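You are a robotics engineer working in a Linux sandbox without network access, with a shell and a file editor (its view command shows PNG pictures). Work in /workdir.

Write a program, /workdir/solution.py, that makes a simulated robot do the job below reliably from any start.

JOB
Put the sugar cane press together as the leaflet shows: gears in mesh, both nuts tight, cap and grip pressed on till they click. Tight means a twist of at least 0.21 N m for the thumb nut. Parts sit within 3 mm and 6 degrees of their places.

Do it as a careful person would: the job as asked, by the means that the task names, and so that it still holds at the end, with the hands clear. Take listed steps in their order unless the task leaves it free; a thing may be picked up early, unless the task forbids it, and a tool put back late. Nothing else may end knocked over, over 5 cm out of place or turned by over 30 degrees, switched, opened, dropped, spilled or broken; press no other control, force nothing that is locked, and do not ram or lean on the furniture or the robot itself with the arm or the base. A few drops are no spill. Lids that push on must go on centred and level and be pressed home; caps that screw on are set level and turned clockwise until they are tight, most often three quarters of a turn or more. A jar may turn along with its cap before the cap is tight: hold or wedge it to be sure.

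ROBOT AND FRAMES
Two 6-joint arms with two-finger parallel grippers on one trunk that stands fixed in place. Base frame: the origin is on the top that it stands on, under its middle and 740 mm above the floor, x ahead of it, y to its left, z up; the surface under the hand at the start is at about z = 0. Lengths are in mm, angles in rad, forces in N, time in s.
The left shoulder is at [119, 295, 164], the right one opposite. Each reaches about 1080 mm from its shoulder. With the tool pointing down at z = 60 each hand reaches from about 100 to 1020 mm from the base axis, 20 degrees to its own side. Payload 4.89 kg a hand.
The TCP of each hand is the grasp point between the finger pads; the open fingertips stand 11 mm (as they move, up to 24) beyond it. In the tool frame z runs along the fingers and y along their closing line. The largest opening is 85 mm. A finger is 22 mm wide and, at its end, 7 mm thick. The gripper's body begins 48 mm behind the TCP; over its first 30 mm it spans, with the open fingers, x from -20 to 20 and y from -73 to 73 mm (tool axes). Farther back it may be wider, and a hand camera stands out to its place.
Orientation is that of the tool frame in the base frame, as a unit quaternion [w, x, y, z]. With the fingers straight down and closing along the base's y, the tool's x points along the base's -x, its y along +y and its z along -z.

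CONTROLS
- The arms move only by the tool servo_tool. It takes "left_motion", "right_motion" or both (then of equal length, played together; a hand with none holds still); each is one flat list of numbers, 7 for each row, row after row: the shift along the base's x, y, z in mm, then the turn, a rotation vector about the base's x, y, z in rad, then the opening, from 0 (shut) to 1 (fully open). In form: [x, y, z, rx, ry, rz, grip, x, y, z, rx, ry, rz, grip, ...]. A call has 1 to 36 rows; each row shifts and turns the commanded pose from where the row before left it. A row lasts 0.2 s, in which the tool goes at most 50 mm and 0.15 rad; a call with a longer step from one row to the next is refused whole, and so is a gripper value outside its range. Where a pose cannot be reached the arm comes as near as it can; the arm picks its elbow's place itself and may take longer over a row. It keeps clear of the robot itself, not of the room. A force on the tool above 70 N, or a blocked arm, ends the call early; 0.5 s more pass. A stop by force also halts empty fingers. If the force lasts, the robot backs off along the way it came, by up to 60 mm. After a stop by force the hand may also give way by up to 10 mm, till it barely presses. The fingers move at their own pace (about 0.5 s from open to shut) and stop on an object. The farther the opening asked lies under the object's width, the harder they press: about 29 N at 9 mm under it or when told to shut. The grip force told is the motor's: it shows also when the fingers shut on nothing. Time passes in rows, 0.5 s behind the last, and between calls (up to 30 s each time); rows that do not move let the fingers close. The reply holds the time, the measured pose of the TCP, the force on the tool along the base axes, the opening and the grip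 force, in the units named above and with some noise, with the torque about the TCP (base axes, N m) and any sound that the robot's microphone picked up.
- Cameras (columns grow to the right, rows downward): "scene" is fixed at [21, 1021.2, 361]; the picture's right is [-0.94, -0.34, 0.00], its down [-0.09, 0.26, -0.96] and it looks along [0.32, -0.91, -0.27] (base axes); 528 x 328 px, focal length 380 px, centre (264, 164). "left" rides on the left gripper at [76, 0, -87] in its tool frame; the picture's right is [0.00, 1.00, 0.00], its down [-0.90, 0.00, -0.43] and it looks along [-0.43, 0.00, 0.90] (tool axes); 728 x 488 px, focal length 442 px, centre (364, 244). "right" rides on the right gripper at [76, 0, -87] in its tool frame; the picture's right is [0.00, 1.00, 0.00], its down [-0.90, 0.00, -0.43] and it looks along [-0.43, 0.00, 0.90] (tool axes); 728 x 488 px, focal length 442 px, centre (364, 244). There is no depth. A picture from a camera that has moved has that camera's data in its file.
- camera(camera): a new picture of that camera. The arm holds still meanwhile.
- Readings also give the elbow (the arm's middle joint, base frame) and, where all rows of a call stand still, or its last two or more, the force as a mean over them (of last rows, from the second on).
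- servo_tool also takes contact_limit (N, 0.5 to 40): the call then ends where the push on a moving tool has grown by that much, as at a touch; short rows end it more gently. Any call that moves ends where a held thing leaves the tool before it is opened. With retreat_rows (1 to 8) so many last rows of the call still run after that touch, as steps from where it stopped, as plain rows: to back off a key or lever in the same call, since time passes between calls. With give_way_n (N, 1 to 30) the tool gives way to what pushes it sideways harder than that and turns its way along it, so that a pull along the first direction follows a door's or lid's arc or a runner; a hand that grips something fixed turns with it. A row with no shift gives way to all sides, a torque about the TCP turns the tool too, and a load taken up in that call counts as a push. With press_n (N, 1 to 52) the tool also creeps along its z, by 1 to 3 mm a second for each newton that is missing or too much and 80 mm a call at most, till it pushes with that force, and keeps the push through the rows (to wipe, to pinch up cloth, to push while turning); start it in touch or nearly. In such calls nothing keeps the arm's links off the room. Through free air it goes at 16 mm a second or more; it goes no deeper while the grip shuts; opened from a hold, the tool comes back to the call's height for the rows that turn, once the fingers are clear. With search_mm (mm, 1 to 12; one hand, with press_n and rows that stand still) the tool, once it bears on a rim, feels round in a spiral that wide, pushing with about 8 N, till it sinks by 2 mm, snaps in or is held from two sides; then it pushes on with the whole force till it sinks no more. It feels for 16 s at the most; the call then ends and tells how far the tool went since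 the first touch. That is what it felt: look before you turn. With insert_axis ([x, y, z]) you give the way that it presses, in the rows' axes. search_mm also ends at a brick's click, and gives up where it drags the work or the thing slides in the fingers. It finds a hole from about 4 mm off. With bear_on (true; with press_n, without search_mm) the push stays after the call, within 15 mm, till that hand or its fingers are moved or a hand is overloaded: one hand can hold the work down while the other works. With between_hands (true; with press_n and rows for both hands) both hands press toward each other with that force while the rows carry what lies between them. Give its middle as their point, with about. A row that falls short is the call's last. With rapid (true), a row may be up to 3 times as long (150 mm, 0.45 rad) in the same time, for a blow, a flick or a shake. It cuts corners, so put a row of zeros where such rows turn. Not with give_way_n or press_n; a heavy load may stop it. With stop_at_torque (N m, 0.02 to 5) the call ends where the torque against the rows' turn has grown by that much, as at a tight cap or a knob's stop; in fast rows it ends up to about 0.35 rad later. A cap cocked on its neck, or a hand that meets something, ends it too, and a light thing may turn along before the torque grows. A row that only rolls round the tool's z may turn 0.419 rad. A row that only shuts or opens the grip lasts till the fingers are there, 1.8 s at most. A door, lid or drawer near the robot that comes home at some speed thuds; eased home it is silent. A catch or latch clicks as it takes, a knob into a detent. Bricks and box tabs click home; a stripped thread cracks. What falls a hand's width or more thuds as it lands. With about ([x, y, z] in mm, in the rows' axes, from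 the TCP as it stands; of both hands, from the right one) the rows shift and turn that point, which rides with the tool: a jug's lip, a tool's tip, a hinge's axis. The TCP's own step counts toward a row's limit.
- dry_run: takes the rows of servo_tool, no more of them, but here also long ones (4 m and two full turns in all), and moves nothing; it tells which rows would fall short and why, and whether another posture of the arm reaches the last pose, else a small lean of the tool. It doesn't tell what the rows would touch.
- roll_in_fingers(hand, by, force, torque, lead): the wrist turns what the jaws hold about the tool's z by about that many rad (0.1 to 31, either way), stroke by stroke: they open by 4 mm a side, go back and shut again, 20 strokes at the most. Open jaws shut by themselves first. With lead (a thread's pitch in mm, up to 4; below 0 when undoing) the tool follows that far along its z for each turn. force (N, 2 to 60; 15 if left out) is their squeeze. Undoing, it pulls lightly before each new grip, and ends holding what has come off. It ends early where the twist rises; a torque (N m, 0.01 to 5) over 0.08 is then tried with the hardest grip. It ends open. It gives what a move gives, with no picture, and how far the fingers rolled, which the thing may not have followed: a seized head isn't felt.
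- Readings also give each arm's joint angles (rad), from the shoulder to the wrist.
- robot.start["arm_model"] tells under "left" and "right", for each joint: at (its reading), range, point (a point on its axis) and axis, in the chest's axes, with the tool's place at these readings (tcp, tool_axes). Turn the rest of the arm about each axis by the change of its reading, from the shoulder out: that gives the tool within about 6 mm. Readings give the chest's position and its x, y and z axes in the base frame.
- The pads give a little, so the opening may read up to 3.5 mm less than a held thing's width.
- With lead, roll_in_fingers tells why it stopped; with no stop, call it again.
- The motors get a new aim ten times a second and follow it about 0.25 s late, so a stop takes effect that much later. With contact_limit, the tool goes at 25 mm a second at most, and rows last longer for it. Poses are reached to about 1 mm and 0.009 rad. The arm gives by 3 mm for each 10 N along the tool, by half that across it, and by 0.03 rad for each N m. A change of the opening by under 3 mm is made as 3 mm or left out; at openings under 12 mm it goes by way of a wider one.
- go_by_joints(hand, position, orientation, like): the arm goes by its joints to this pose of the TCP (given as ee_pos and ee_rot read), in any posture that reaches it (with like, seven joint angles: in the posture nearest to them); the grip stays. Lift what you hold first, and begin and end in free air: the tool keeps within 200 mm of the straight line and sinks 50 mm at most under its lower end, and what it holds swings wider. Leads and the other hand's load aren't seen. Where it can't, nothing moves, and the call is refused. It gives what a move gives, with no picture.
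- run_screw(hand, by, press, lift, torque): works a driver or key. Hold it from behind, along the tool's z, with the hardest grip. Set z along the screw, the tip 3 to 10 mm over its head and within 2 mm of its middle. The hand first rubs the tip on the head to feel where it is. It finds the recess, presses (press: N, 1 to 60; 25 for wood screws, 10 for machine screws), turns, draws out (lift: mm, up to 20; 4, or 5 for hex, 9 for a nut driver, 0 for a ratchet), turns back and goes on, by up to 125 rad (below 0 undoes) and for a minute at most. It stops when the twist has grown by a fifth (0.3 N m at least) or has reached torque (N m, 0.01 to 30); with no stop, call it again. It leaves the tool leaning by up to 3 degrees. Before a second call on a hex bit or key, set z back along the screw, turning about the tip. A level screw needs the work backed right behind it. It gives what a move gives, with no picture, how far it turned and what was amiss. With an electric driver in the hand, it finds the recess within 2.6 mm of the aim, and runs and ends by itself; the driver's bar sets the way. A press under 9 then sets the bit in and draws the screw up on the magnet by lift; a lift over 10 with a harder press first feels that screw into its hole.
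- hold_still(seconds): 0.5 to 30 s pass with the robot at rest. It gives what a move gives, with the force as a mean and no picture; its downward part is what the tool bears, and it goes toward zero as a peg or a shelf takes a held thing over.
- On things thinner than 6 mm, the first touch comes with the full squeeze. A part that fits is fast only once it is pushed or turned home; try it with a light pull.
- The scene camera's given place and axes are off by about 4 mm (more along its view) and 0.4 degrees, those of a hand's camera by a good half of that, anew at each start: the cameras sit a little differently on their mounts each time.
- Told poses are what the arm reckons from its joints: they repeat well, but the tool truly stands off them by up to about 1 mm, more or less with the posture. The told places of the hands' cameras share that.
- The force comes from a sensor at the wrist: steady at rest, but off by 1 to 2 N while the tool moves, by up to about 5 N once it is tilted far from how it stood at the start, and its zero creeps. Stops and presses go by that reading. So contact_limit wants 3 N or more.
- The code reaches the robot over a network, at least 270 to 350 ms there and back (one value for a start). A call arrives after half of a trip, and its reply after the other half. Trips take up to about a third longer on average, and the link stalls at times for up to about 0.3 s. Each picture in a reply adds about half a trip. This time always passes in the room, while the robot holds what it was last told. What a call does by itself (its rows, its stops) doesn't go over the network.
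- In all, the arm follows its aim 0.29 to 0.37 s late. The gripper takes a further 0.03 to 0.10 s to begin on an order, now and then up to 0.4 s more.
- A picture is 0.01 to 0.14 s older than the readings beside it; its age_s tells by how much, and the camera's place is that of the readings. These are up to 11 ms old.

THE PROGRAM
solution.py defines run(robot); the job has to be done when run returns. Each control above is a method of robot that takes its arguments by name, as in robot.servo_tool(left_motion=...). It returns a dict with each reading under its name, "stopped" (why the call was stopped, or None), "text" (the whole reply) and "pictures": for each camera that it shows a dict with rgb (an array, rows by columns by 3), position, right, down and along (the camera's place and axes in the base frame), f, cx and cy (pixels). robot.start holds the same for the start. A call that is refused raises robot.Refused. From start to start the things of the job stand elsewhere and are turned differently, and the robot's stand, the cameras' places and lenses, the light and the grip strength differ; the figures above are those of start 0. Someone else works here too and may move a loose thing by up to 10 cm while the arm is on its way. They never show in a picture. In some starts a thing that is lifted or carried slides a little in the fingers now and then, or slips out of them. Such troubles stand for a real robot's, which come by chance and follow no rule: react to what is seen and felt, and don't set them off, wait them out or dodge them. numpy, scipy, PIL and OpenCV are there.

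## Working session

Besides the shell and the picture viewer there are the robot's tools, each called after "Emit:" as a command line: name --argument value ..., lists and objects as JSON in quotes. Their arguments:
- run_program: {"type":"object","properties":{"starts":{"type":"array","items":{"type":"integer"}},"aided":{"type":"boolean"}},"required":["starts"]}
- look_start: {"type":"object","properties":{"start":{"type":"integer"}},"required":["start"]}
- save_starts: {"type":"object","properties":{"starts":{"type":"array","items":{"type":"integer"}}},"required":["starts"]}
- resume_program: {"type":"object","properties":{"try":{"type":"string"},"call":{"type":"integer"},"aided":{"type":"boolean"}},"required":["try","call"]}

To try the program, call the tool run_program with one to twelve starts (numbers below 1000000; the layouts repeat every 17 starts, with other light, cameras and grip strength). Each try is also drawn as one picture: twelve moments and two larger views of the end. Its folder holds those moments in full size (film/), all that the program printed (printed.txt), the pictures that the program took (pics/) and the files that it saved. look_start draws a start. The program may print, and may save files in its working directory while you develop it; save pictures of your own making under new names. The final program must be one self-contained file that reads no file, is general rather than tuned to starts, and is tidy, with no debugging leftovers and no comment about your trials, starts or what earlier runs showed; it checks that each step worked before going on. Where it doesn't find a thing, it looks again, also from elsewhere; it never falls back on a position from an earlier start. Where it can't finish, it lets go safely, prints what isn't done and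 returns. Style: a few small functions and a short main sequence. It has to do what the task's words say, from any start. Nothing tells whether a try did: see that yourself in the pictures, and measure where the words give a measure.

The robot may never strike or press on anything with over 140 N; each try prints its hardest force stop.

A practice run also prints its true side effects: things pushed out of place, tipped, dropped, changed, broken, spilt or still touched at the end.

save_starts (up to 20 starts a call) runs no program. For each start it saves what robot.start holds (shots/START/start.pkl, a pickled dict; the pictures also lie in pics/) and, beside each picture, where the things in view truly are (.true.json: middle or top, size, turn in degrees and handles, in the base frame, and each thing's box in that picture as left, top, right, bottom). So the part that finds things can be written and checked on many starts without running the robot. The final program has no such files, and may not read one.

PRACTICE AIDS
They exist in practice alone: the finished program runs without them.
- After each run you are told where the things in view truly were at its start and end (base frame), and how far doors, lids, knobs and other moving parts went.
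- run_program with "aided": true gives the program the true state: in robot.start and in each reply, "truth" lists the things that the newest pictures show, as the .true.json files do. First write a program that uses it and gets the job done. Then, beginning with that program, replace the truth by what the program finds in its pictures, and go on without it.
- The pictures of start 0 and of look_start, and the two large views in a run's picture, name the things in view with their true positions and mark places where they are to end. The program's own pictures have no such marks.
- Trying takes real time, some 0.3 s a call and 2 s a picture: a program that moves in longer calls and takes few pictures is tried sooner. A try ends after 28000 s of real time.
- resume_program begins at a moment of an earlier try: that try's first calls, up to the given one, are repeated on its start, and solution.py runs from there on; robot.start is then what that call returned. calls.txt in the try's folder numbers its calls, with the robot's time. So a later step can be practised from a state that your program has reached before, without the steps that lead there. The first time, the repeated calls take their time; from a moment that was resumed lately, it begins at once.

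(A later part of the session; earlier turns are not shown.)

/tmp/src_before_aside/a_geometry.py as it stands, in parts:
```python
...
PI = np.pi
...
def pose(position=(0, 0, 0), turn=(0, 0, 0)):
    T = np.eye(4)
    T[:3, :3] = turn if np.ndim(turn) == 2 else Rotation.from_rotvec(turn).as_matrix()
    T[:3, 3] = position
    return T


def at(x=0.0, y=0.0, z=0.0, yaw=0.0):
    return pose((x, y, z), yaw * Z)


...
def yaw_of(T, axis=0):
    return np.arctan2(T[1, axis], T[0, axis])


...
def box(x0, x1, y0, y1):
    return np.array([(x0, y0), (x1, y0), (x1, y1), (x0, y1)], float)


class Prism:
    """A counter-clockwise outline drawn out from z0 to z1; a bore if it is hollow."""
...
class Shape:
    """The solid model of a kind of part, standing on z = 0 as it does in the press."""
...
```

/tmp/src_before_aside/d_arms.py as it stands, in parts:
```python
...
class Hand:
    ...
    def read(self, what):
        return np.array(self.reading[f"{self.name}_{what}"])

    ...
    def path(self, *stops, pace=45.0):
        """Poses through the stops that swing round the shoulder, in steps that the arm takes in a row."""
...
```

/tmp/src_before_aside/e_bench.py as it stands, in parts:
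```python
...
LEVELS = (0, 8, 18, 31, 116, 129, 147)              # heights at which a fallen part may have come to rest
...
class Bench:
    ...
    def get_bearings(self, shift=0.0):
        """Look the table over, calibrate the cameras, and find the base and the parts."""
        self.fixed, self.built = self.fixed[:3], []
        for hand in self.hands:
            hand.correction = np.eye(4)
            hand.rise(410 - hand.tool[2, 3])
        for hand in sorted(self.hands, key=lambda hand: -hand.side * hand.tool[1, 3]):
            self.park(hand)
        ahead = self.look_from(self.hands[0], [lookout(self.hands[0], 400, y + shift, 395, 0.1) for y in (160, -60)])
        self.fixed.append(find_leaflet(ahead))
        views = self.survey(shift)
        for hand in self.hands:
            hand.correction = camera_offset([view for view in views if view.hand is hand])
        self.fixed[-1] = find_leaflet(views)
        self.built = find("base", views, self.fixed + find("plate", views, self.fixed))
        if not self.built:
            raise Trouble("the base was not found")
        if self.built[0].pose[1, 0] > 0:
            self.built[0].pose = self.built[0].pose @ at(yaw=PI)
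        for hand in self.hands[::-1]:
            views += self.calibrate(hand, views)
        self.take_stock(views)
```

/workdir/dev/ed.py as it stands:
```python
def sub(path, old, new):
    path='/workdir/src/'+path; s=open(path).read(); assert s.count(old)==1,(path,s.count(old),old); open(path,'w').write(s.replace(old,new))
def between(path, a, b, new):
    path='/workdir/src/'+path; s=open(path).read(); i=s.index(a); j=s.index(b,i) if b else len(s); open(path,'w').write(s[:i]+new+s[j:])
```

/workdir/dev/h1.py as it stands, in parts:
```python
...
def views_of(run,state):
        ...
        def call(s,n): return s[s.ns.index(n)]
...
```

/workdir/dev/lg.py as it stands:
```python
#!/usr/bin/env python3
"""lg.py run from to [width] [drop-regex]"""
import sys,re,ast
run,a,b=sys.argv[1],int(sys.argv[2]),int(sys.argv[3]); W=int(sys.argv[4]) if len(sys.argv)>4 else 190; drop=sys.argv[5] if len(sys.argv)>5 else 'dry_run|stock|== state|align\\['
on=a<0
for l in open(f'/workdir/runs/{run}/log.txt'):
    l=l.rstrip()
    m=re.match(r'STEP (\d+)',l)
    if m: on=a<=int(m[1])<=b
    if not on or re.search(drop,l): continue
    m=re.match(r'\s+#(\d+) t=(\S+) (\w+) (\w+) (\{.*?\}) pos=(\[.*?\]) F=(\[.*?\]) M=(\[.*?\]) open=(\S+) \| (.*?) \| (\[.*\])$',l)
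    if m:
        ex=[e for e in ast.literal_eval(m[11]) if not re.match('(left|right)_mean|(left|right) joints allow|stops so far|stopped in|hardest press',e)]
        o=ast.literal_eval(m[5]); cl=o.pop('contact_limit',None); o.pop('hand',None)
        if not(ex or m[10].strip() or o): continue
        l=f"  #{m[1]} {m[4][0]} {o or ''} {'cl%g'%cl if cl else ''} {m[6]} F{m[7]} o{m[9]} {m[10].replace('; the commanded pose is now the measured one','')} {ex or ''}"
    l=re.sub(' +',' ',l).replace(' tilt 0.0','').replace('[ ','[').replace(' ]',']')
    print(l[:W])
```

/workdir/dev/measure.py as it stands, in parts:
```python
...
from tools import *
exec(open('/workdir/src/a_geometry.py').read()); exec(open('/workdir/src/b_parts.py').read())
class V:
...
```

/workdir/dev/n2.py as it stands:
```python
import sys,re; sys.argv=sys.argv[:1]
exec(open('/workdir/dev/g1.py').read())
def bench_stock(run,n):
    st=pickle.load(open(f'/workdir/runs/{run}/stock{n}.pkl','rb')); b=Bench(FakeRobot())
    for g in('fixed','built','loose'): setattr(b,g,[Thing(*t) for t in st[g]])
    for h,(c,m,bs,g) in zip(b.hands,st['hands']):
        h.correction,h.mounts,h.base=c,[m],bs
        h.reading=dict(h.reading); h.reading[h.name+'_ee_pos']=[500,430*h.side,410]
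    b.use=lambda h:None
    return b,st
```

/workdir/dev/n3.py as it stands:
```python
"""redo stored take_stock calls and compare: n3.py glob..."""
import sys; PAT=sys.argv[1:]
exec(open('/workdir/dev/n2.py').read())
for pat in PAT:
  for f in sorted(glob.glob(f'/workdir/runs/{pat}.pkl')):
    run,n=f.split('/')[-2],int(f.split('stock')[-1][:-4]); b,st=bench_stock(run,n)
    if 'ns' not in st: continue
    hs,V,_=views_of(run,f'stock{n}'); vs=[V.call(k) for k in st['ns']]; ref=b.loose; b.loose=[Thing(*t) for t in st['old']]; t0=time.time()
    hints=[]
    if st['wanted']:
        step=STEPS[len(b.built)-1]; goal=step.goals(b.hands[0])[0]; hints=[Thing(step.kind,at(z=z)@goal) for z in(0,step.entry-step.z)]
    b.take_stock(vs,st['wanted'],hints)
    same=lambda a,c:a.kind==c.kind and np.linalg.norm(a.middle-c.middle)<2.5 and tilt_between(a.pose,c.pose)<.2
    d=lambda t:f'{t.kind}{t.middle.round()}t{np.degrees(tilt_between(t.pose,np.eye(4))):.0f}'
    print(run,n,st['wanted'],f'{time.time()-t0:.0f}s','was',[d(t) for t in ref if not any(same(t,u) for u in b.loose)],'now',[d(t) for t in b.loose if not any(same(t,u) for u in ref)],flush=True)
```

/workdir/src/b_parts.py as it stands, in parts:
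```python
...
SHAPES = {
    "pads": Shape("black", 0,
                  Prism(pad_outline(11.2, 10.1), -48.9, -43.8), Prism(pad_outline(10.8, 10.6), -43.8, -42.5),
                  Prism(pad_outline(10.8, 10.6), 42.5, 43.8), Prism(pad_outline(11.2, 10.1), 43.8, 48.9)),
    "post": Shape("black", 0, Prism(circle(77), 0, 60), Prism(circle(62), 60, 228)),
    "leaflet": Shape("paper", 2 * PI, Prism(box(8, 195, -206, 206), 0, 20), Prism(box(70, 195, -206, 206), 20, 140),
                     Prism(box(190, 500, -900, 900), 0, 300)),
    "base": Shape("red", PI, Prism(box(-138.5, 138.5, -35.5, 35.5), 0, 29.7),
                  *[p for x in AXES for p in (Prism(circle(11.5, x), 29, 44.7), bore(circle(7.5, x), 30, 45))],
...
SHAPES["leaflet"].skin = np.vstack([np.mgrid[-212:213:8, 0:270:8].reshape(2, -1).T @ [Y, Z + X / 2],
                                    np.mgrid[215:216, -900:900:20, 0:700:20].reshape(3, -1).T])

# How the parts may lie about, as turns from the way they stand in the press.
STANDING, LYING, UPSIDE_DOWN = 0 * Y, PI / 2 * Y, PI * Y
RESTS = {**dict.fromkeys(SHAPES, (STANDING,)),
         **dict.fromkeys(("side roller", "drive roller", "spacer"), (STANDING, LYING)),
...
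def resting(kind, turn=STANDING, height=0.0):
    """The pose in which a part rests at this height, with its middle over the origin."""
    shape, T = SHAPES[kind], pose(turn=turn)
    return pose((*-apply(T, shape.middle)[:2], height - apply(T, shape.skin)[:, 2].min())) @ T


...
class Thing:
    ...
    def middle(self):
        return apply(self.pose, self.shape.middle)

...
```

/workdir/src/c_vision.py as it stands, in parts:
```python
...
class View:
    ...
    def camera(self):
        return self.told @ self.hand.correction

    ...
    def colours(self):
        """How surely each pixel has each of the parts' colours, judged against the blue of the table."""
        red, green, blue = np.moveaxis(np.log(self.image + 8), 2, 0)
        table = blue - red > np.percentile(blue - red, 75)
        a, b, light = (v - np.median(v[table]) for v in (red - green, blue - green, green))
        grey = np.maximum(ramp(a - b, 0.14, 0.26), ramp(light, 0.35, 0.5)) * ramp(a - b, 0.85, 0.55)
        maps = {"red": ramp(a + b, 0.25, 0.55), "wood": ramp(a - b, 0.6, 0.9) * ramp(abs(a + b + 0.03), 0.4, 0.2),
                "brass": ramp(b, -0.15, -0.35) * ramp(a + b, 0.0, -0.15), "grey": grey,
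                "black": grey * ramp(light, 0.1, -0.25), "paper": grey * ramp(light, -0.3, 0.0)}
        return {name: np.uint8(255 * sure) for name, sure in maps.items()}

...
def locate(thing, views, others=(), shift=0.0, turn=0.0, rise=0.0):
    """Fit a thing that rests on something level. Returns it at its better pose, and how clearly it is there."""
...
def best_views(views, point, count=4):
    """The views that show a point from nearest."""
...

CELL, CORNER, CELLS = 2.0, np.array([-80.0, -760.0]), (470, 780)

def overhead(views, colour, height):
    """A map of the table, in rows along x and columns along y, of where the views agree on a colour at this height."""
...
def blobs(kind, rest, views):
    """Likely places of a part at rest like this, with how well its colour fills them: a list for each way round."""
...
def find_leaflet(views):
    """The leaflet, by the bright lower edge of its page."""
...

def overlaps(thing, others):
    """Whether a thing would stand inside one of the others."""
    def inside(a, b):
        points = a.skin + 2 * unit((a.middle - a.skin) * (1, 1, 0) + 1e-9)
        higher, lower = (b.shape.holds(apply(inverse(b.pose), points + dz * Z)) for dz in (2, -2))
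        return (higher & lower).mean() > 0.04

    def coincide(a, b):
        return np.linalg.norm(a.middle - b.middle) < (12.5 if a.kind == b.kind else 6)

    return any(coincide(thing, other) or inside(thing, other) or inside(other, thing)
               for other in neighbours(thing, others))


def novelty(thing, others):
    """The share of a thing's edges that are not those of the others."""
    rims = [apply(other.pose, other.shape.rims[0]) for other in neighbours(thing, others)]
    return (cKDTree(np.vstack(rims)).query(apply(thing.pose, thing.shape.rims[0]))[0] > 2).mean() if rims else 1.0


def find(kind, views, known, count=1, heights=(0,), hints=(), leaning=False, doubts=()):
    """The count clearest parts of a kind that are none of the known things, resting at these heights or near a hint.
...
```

View /workdir/pics/m.png

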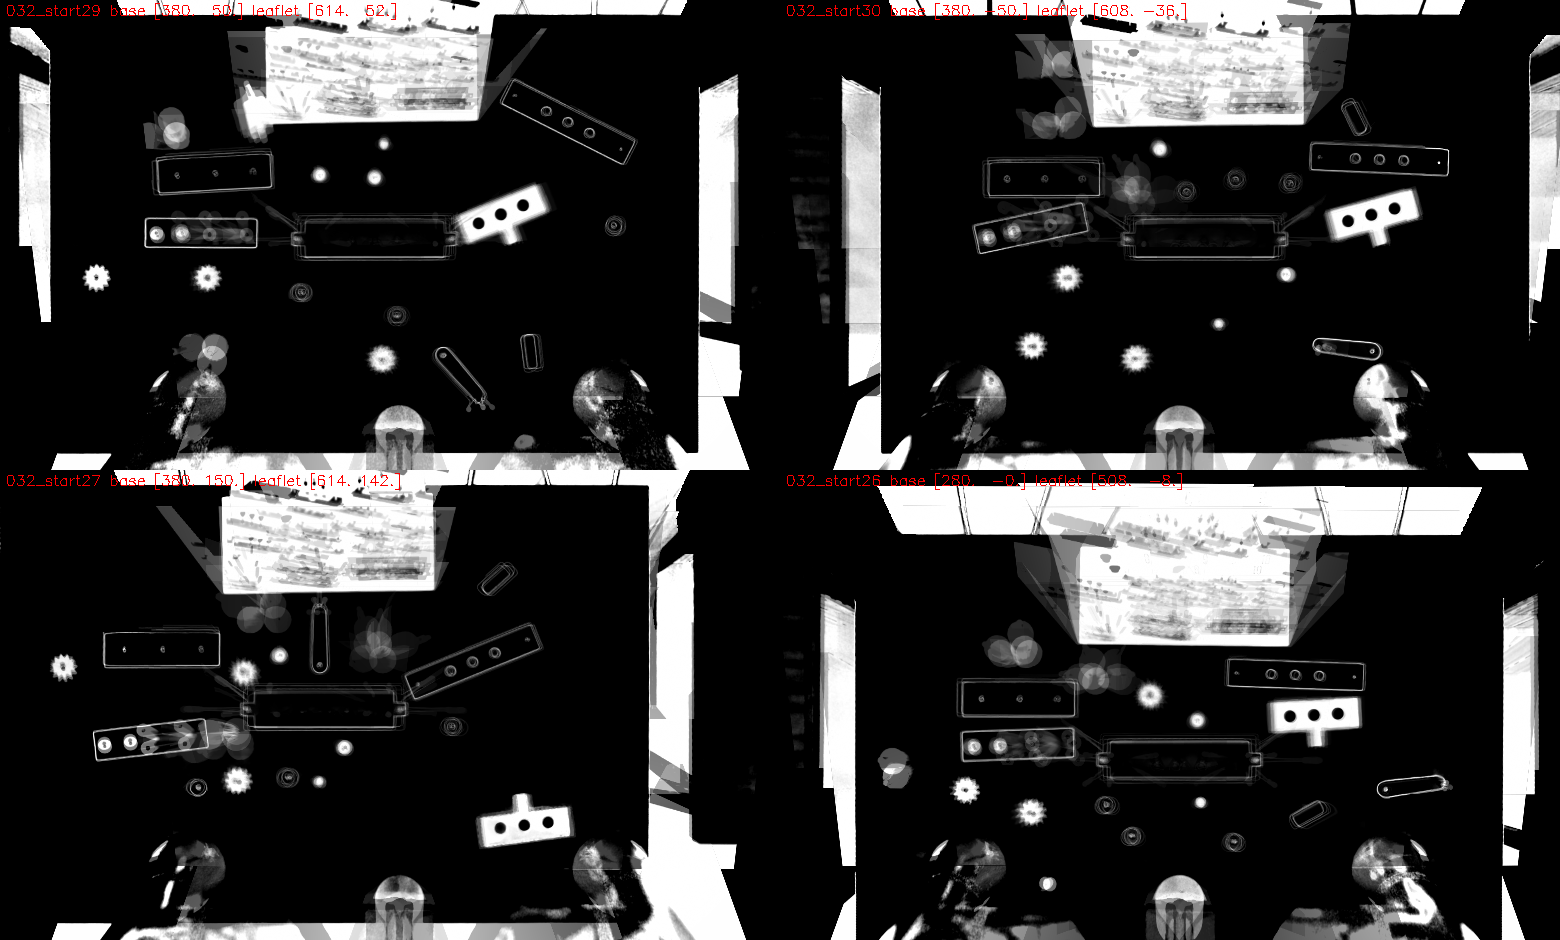

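```bash
cd /workdir; python3 - <<'EOF'
import sys; sys.path.insert(0,'/workdir/dev')
from ed import sub
sub('b_parts.py','''    "base": Shape(''','''    "brink": Shape("grey", 2 * PI, Prism(box(-900, 900, 0, 300), -10, 40)),
    "base": Shape(''')
sub('b_parts.py','''.reshape(3, -1).T])

# How the parts''','''.reshape(3, -1).T])
# Of the drop beyond an end of the table, only the edge itself is kept clear of.
SHAPES["brink"].skin = np.outer(np.arange(-900, 900, 8), X)

# How the parts''')
sub('c_vision.py','''        return {name: np.uint8(255 * sure)''','''        maps["table"] = 1 - np.max(list(maps.values()), axis=0)
        return {name: np.uint8(255 * sure)''')
sub('c_vision.py','np.array([-80.0, -760.0]), (470, 780)','np.array([-44.0, -760.0]), (452, 780)')
sub('c_vision.py','''def overlaps(thing, others):''','''def find_brinks(views):
    """The table's two ends, by where its colour stops."""
    table = np.flatnonzero(np.median(overhead(views, "table", 0)[150:300], axis=0) > 0.5)
    return [Thing("brink", at(0, CORNER[1] + CELL * cell, 0, yaw)) for cell, yaw in zip(table[[0, -1]], (PI, 0))]


def overlaps(thing, others):''')
sub('e_bench.py','self.fixed[-1] = find_leaflet(views)','self.fixed[3:] = [*find_brinks(views), find_leaflet(views)]')
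EOF
cat > /tmp/t2.py <<'EOF'
exec(open('/workdir/dev/n2.py').read())
for f in sorted(glob.glob('/workdir/runs/0[23][267]_start*/stock*.pkl')):
    run=f.split('/')[-2]; n=int(f.split('stock')[-1][:-4]); b,st=bench_stock(run,n)
    if st['wanted'] or 'ns' not in st or run<'026': continue
    hs,V,_=views_of(run,f'stock{n}'); vs=[V.call(n) for n in st['ns'][:16]]
    y=[t.pose[1,3] for t in find_brinks(vs)]; print(run,y,np.round(y-b.built[0].pose[1,3]),end=' | ')
EOF
python3 /tmp/t2.py
sed -i "s/    b.take_stock(vs,st\['wanted'\],hints)/    if len(b.fixed)==4: b.fixed[3:3]=[Thing('brink',at(0,b.built[0].pose[1,3]+s*650,0,y)) for s,y in((-1,PI),(1,0))]\n&/" dev/n3.py
(OMP_NUM_THREADS=1 python3 dev/n3.py '032_start27/stock90'  '032_start29/stock517' '032_start29/stock571' > /tmp/a.txt 2>&1 &  OMP_NUM_THREADS=1 python3 dev/n3.py '032_start2[59]/stock90' '032_start25/stock523'  > /tmp/b.txt 2>&1 ; wait); cat /tmp/a.txt /tmp/b.txt
```

```text
026_start10 [np.float64(-498.0), np.float64(766.0)] [-648.  616.] | 026_start12 [np.float64(-598.0), np.float64(698.0)] [-648.  648.] | 026_start15 [np.float64(-696.0), np.float64(596.0)] [-645.  647.] | 026_start16 [np.float64(-598.0), np.float64(698.0)] [-648.  648.] | 026_start17 [np.float64(-598.0), np.float64(696.0)] [-647.  647.] | 026_start20 [np.float64(-760.0), np.float64(500.0)] [-610.  650.] | 026_start21 [np.float64(-648.0), np.float64(648.0)] [-648.  648.] | 026_start8 [np.float64(-598.0), np.float64(698.0)] [-648.  648.] | 027_start11 [np.float64(-598.0), np.float64(696.0)] [-648.  646.] | 027_start14 [np.float64(-698.0), np.float64(596.0)] [-647.  647.] | 027_start18 [np.float64(-698.0), np.float64(598.0)] [-648.  648.] | 027_start19 [np.float64(-648.0), np.float64(648.0)] [-647.  649.] | 027_start22 [np.float64(-748.0), np.float64(548.0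)] [-648.  648.] | 027_start23 [np.float64(-698.0), np.float64(598.0)] [-648.  648.] | 027_start8 [np.float64(-598.0), np.float64(698.0)] [-648.  648.] | 027_start9 [np.float64(-648.0), np.float64(648.0)] [-648.  648.] | 032_start24 [np.float64(-698.0), np.float64(598.0)] [-648.  648.] | 032_start25 [np.float64(-598.0), np.float64(698.0)] [-648.  648.] | 032_start26 [np.float64(-646.0), np.float64(648.0)] [-646.  648.] | 032_start27 [np.float64(-498.0), np.float64(770.0)] [-648.  620.] | 032_start28 [np.float64(-598.0), np.float64(698.0)] [-648.  648.] | 032_start29 [np.float64(-598.0), np.float64(698.0)] [-648.  648.] | 032_start30 [np.float64(-698.0), np.float64(596.0)] [-648.  646.] | 032_start31 [np.float64(-698.0), np.float64(598.0)] [-648.  648.] | 032_start27 90  95s was [] now []
032_start29 517 roller 52s was [] now ['side roller[682. 285.  23.]t90']
032_start29 571 roller 44s was [] now ['side roller[-57. 600.  23.]t90']
032_start25 90  93s was [] now []
032_start29 90  99s was [] now []
032_start25 523 bushing 30s was [] now []
```

```bash
cd /workdir; python3 - <<'EOF'
import sys; sys.path.insert(0,'/workdir/dev')
from ed import sub, between
sub('c_vision.py','np.array([-44.0, -760.0]), (452, 780)','np.array([-80.0, -760.0]), (470, 780)')
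between('c_vision.py','def find_brinks(views):','def overlaps(','''def find_brinks(views):
    """The table's two ends and its near edge, by where its colour stops."""
    table = overhead(views, "table", 0)
    x = CORNER[0] + CELL * np.flatnonzero(np.median(table[:, 130:630], axis=1) > 0.3)
    y = CORNER[1] + CELL * np.flatnonzero(np.median(table[170:320], axis=0) > 0.5)
    return [Thing("brink", T) for T in (at(y=y[0], yaw=PI), at(y=y[-1]), at(x=x[0], yaw=PI / 2))]


''')
sub('b_parts.py','beyond an end of the table','beyond an edge of the table')
EOF
sed -i 's/y=\[t.pose\[1,3\] for t in find_brinks(vs)\]; print(run,y,np.round(y-b.built\[0\].pose\[1,3\]),end=" | ")//' /tmp/t2.py; sed -i '$d' /tmp/t2.py; echo '    y=find_brinks(vs); print(run[4:],np.round([t.pose[1,3]-b.built[0].pose[1,3] for t in y[:2]]),y[2].pose[0,3],end=" | ")' >> /tmp/t2.py; python3 /tmp/t2.py
sed -i "s/for s,y in((-1,PI),(1,0))\]/&+[Thing('brink',at(-45,0,0,PI\/2))]/" dev/n3.py
cat > /tmp/t.py <<'EOF'
exec(open('/workdir/dev/n2.py').read())
b,st=bench_stock('032_start29',571); hs,V,_=views_of('032_start29','state3'); vs=[V.call(n) for n in st['ns']]
b.fixed[3:3]=find_brinks(vs)
t=Thing('side roller',at(681,286,0,np.radians(7))@resting('side roller',LYING)); print(t.middle,len(vs))
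near=best_views(vs,t.middle); print([v.camera[:3,3] for v in near])
r,c=locate(t,near,b.things,5,.15); print(r.middle,c,overlaps(r,b.things),novelty(r,b.things))
for places in blobs('side roller',resting('side roller',LYING),vs): print([(p.middle[:2].round(),round(float(s),2),round(np.degrees(yaw_of(p.pose,2))),overlaps(p,b.fixed)) for p,s in places if not overlaps(p,b.things) or np.linalg.norm(p.middle-t.middle)<40][:8])
print([x.middle for x in find('side roller',vs,b.things,1,LEVELS,[],True)])
EOF
python3 /tmp/t.py
```

```text
start10 [-648.  616.] -54.0 | start12 [-648.  648.] -58.0 | start15 [-645.  647.] -60.0 | start16 [-648.  648.] -56.0 | start17 [-647.  647.] -48.0 | start20 [-610.  650.] -56.0 | start21 [-648.  648.] -48.0 | start8 [-648.  648.] -56.0 | start11 [-648.  646.] -80.0 | start14 [-647.  647.] -80.0 | start18 [-648.  648.] -58.0 | start19 [-647.  649.] -58.0 | start22 [-648.  648.] -60.0 | start23 [-648.  648.] -54.0 | start8 [-648.  648.] -56.0 | start9 [-648.  648.] -80.0 | start24 [-648.  648.] -58.0 | start25 [-648.  648.] -60.0 | start26 [-646.  648.] -80.0 | start27 [-648.  622.] -58.0 | start28 [-648.  648.] -80.0 | start29 [-648.  648.] -58.0 | start30 [-648.  646.] -56.0 | start31 [-648.  648.] -60.0 | [681.   286.    22.78] 20
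[array([722.98, 235.81, 321.87]), array([726.97, 336.86, 322.57]), array([615.56, 235.76, 322.35]), array([619.1 , 343.27, 322.94])]
[681.44 285.27  22.78] 0.3911623364942306 False 1.0
[(array([-42., 618.]), 0.53, 89, False), (array([680., 284.]), 0.47, 9, False), (array([664., 282.]), 0.45, 179, False), (array([-42., 140.]), 0.33, 89, False)]
[(array([-42., 600.]), 0.53, -91, False), (array([664., 282.]), 0.46, -180, False), (array([ -42., -140.]), 0.33, -91, False), (array([-36., 126.]), 0.33, -73, False), (array([  -8., -538.]), 0.23, -1, False)]
[array([681.51, 285.3 ,  22.78])]
```

```bash
cd /workdir; python3 dev/lg.py 032_start24 0 0 170 | head -12; python3 dev/lg.py 032_start24 13 13 190 | head -16; python3 dev/lg.py 032_start30 9 9 170 | head -14; python3 dev/lg.py 032_start31 19 19 170 | grep -v "plan: none"| head -14; grep -a -h "entered" runs/032_start*/log.txt | grep -v "turn 0 " ; for s in 24 26 27 28 30 31; do python3 dev/lg.py 032_start$s 12 13 260 | grep -o "'by': 31.*" | cut -c1-230; done | head -4
```

```text
STEP 0 pan 0
 #95 plan right pan mid [413.63 -364.77 7.25] yaw -83.8 from [374.12 0.08 21.76 0. -0. 1.17] room [6.36 25. inf] to [379.98 -78.53 51.76] [-0. -0. 2.09] room [16.66 25. i
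 #103 examine pan mid [409.45 -359.61 7.25] yaw -87.6 moved [-4.17 5.17 -0.] 0deg clear 0.08
Trying again: the pan does not lie as it seemed to.
 new pan mid [367.68 -314.35 7.25] yaw -87.3
 gone pan mid [409.45 -359.61 7.25] yaw -87.6
 truth set()
 #172 plan right pan mid [367.68 -314.35 7.25] yaw -87.3 from [349.99 0.4 21.76 0. 0. -1.61] room [6.36 25. inf] to [379.72 -20.53 51.76] [0. 0. -0.94] room [16.66 25. 57
 #180 examine pan mid [367.7 -313.73 7.25] yaw -87.0 moved [0.02 0.62 0.] 0deg clear 0.53
 #191 entered turn 0 above seat [-0.18 0.39 9.4]
 #192 r cl7 [380.3, -19.9, 52.4] F[0.0, 1.2, 1.6] o58.1 touch 
 #192 let go pan mid [363.89 -48.91 37.69] yaw -90.0 tilt 0.1
STEP 13 nut 118.0
 plan: none ['nut mid [432.39 45.35 7.] yaw 0.0'] 224cpu
 #615 plan left nut mid [432.39 45.35 7.] yaw 0.0 from [625.79 -0.64 28.64 -0.4 -0.3 2.77] room [3.86 22.25 inf] to [237.07 95. 28.64] [0.09 0.49 -0.91] room [13.86 25. 40.29] 226cpu
 #623 examine nut mid [430.41 44.74 7.] yaw 0.0 moved [-1.98 -0.61 0.] 0deg clear 0.45
 #625 l cl8 [438.4, 44.5, 43.9] F[0.3, 1.1, 1.3] o42.9 touch 
Trying again: the fingers met something beside the nut.
 new nut mid [432.19 45.28 11.8] yaw 0.0
 gone nut mid [430.41 44.74 7.] yaw 0.0
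 truth set()
 plan: none ['nut mid [432.19 45.28 11.8] yaw 0.0'] 250cpu
 #695 plan left nut mid [432.19 45.28 11.8] yaw 0.0 from [655.53 -0.61 32.63 -0.53 -0.37 -0.32] room [3.68 21.54 inf] to [250.1 103.83 27.83] [0.05 -0.64 -1.12] room [13.71 25. inf] 253cpu
 #703 examine nut mid [433.06 45.25 9.22] yaw 0.0 moved [0.87 -0.03 -2.58] 0deg clear 0.59
 #709 load moved [-0.77 0. 0.92] 0.0deg
 #711 l cl4 [250.3, 104.9, 29.6] F[-0.6, -0.3, 1.3] o28.1 touch 
 #711 let go nut mid [245.23 95.62 7.79] yaw 60.5 tilt 0.4
 #716 plan left nut mid [245. 95. 7.] yaw 60.0 from [373.88 -1.05 26.87 0. 0. 0.1] room [4.61 25. inf] to [381.12 -168.44 157.87] [0. 0. -0.09] room [16.61 25. inf] 255cpu
STEP 9 bushing 48.0
 plan: none [] 260cpu
 plan: none [] 260cpu
 #602 plan right bushing mid [501.4 -224.9 12.07] yaw 130.1 tilt 66.5 from [465.29 0.61 28.87 0.03 -0.34 -1.98] room [4.33 13.88 23.74] to [515. -106.42 22.85] [0.21 0.69
 #610 examine bushing mid [493.33 -223.34 12.07] yaw -41.4 tilt 66.5 moved [-8.07 1.56 0.] 132deg clear 0.41
Trying again: the bushing does not lie as it seemed to.
 new bushing mid [495.7 -225.46 7.] yaw 0.0
 gone bushing mid [493.33 -223.34 12.07] yaw -41.4 tilt 66.5
 truth set()
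 #679 plan right bushing mid [495.7 -225.46 7.] yaw 0.0 from [477.16 0.42 29.75 0. -0. -0.13] room [7.64 25. inf] to [380.26 -98.2 148.75] [0. 0. -0.82] room [7.64 25. in
 #687 examine bushing mid [495.63 -225.87 7.] yaw 0.0 moved [-0.07 -0.41 0.] 0deg clear 0.71
 #696 entered turn 0 above seat [0.33 0.25 8.]
 #697 r cl7 [380.5, -98.3, 152.9] F[0.4, 0.3, 1.3] o28.1 touch 
 #697 let go bushing mid [380.58 -98.07 130.4] yaw 59.8 tilt 0.2
STEP 19 grip 105.0
 #848 plan right grip mid [480.27 -465.64 12.47] yaw -79.2 tilt 90.0 from [483.76 -0.39 28.83 -0.27 0.42 -2.5] room [3.69 25. inf] to [484.17 -313.18 52.03] [-0.75 0.44 0
 #856 examine grip mid [480.83 -464.49 12.47] yaw 101.4 tilt 90.0 moved [0.56 1.15 -0.] 179deg clear 0.63
Trying again: the grip does not lie as it seemed to.
 #859 plan right grip mid [480.83 -464.49 12.47] yaw 101.4 tilt 90.0 from [403.84 0.2 28.83 -0. -0.5 1.19] room [3.69 25. inf] to [484.17 -313.18 38.03] [-0.75 0.44 0.16]
 #867 examine grip mid [479.95 -463.75 12.47] yaw 100.8 tilt 90.0 moved [-0.88 0.74 0.] 1deg clear 0.54
 #880 r cl4 [483.4, -312.9, 38.4] F[1.2, 2.8, 0.3] o24.7 touch 
 #880 let go grip mid [469.63 -305.08 30.78] yaw 150.3 tilt 0.2
 #885 plan right grip mid [470. -305. 31.] yaw 150.0 from [425.82 0.27 59.05 0. -0. -0.05] room [25. 25. inf] to [380.3 -155.46 217.05] [0. -0. 0.1] room [22.23 25. inf] 
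 #893 locate[see_mate] crank mid [381.84 -101.63 165.26] yaw -91.0 moved [0.46 -0.28 -2.49] clear 0.64
 #901 examine grip mid [470.08 -305.6 31.] yaw 150.0 moved [0.08 -0.6 0.] 0deg clear 0.56
 #914 entered turn 0 above seat [0.11 -0.08 23.8]
 #916 r {'press_n': 15} [381.6, -156.2, 216.1] F[0.8, -2.3, 14.2] o24.7 
 #917 r {'press_n': 25} [382.3, -156.1, 212.9] F[0.5, -3.3, 22.1] o24.7 ['heard=snap']
  #860 entered turn -0.15 above seat [-0.03 -0.41  4.2 ]
'by': 31, 'torque': 0.3, 'lead': 2.0} [379.5, 69.7, 161.1] F[0.3, 1.3, 0.0] o41.1 ['fingers rolled=18.326', 'strokes=7']
'by': 31, 'torque': 0.3, 'lead': 2.0} [379.6, 68.6, 156.8] F[0.3, 1.1, 0.4] o41.1 ['fingers rolled=15.708', 'strokes=6']
'by': 31, 'torque': 0.3, 'lead': 2.0} [379.7, 68.6, 155.6] F[0.2, 1.4, 0.8] o40.7 the twist at the wrist rose to the torque asked for ['fingers rolled=3.944', 'strokes=4']
'by': 31, 'torque': 0.3, 'lead': 2.0} [380.4, -168.2, 160.2] F[0.1, -0.4, -0.4] o40.7 ['fingers rolled=18.5', 'strokes=7']
```

```bash
cd /workdir; grep -a -l "entered turn -0.15" runs/032_start*/log.txt; python3 dev/lg.py 032_start28 17 17 170 | head -30; for s in 24 26 27 30 31; do python3 dev/lg.py 032_start$s 17 17 150 | grep -E "see_mate|entered|touch|install" ; echo; done
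```

```text
runs/032_start28/log.txt
STEP 17 crank 0
 #807 plan right crank mid [87.32 -170.84 19.75] yaw -83.3 from [286.73 1.49 26.25 0. 0. -0.68] room [4.14 25. 53.74] to [329.91 36.02 174.25] [0. 0. -0.79] room [15.14 2
 #815 locate[see_mate] drive roller mid [329.92 50.39 99.23] yaw -79.6 moved [-0.42 0.47 0.2] clear 0.55
 #823 examine crank mid [86.56 -170.42 19.75] yaw -83.4 moved [-0.76 0.42 0.] 0deg clear 0.71
 #833 r cl4 [332.5, 36.8, 181.9] F[0.3, -0.5, -1.8] o27.6 touch 
 #839 r cl4 [336.1, 38.0, 182.6] F[0.1, 0.0, -1.3] o27.6 touch 
 #849 r cl4 [328.1, 35.9, 181.4] F[-0.5, 0.3, -2.8] o27.6 touch 
 #856 r cl4 [334.9, 37.2, 182.1] F[-0.4, 0.3, -1.7] o27.6 touch 
 #860 entered turn -0.15 above seat [-0.03 -0.41 4.2]
 #862 r cl7 [330.2, 36.1, 173.8] F[-0.2, 0.0, -0.9] o27.6 touch 
 #862 let go crank mid [331.41 -0.88 168.] yaw -88.1 tilt 0.1
 #871 locate[install] crank mid [331.77 -0.51 167.4] yaw -88.5 moved [1.76 0.09 -0.35] clear 0.69
 #901 r cl4 [183.2, 127.5, 45.3] F[-0.9, -0.2, -1.1] o10.0 touch 
 #916 locate[see_mate] drive roller mid [380.63 -50.11 101.08] yaw 37.3 moved [-0.29 0.05 1.32] clear 0.46
 #938 entered turn 0 above seat [-0.11 -0.57 3.1]
 #942 l cl7 [381.3, -64.1, 173.8] F[-0.3, -0.4, -1.5] o27.8 touch 
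 #951 locate[install] crank mid [381.16 -100.14 169.13] yaw -90.2 moved [0.39 0.96 1.38] clear 0.72

 #1314 r cl4 [387.6, -240.2, 43.9] F[1.2, -1.8, -1.4] o10.1 touch 
 #1327 locate[see_mate] drive roller mid [279.17 0.78 98.63] yaw -30.1 moved [-0.93 0.77 0.08] clear 0.51
 #1423 locate[see_mate] drive roller mid [279.28 0.9 98.72] yaw -27.7 moved [0.1 0.12 0.09] clear 0.54
 #1448 entered turn 0 above seat [0.25 -0.21 3.45]
 #1459 locate[install] crank mid [281.1 -49.81 167.03] yaw -87.6 moved [1.68 0.28 -0.72] clear 0.68

 #1031 locate[see_mate] drive roller mid [380.41 150.11 99.26] yaw -30.2 moved [0.69 -1. -1.78] clear 0.54
 #1056 entered turn 0 above seat [0.15 -0.04 3.62]
 #1067 locate[install] crank mid [380.61 99.57 167.2] yaw -90.5 moved [0.19 0.46 -0.55] clear 0.73

 #1022 r cl4 [491.4, -443.6, 40.8] F[1.2, 0.3, 1.6] o9.9 touch 
 #1035 locate[see_mate] drive roller mid [381.27 -50.02 99.12] yaw -28.0 moved [0.75 -0.19 -0.13] clear 0.53
 #1128 locate[see_mate] drive roller mid [381.36 -49.86 98.64] yaw -29.5 moved [0.09 0.16 -0.48] clear 0.54
 #1148 entered turn 0 above seat [-0. -0.31 3.35]
 #1150 r cl7 [381.6, -64.1, 173.8] F[1.1, 0.0, -2.0] o27.5 touch 
 #1159 locate[install] crank mid [382.18 -100.78 167.47] yaw -89.3 moved [0.84 0.08 -0.28] clear 0.68

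 #779 locate[see_mate] drive roller mid [381.54 -50.35 98.85] yaw 33.5 moved [1.12 -0.42 -0.39] clear 0.54
 #799 entered turn 0 above seat [-0.73 -0.03 3.37]
 #812 locate[install] crank mid [380.73 -101.17 167.12] yaw -91.4 moved [-0.65 0.17 -0.63] clear 0.64
```

```bash
cd /workdir && ls && wc -l src/*.py && awk 'length>120' src/*.py | wc -l
```

```text
dev
pics
runs
shots
solution.py
src
start0
  191 src/a_geometry.py
  145 src/b_parts.py
  378 src/c_vision.py
  198 src/d_arms.py
  155 src/e_bench.py
  381 src/f_handling.py
  227 src/g_steps.py
   33 src/h_main.py
 1708 total
0
```

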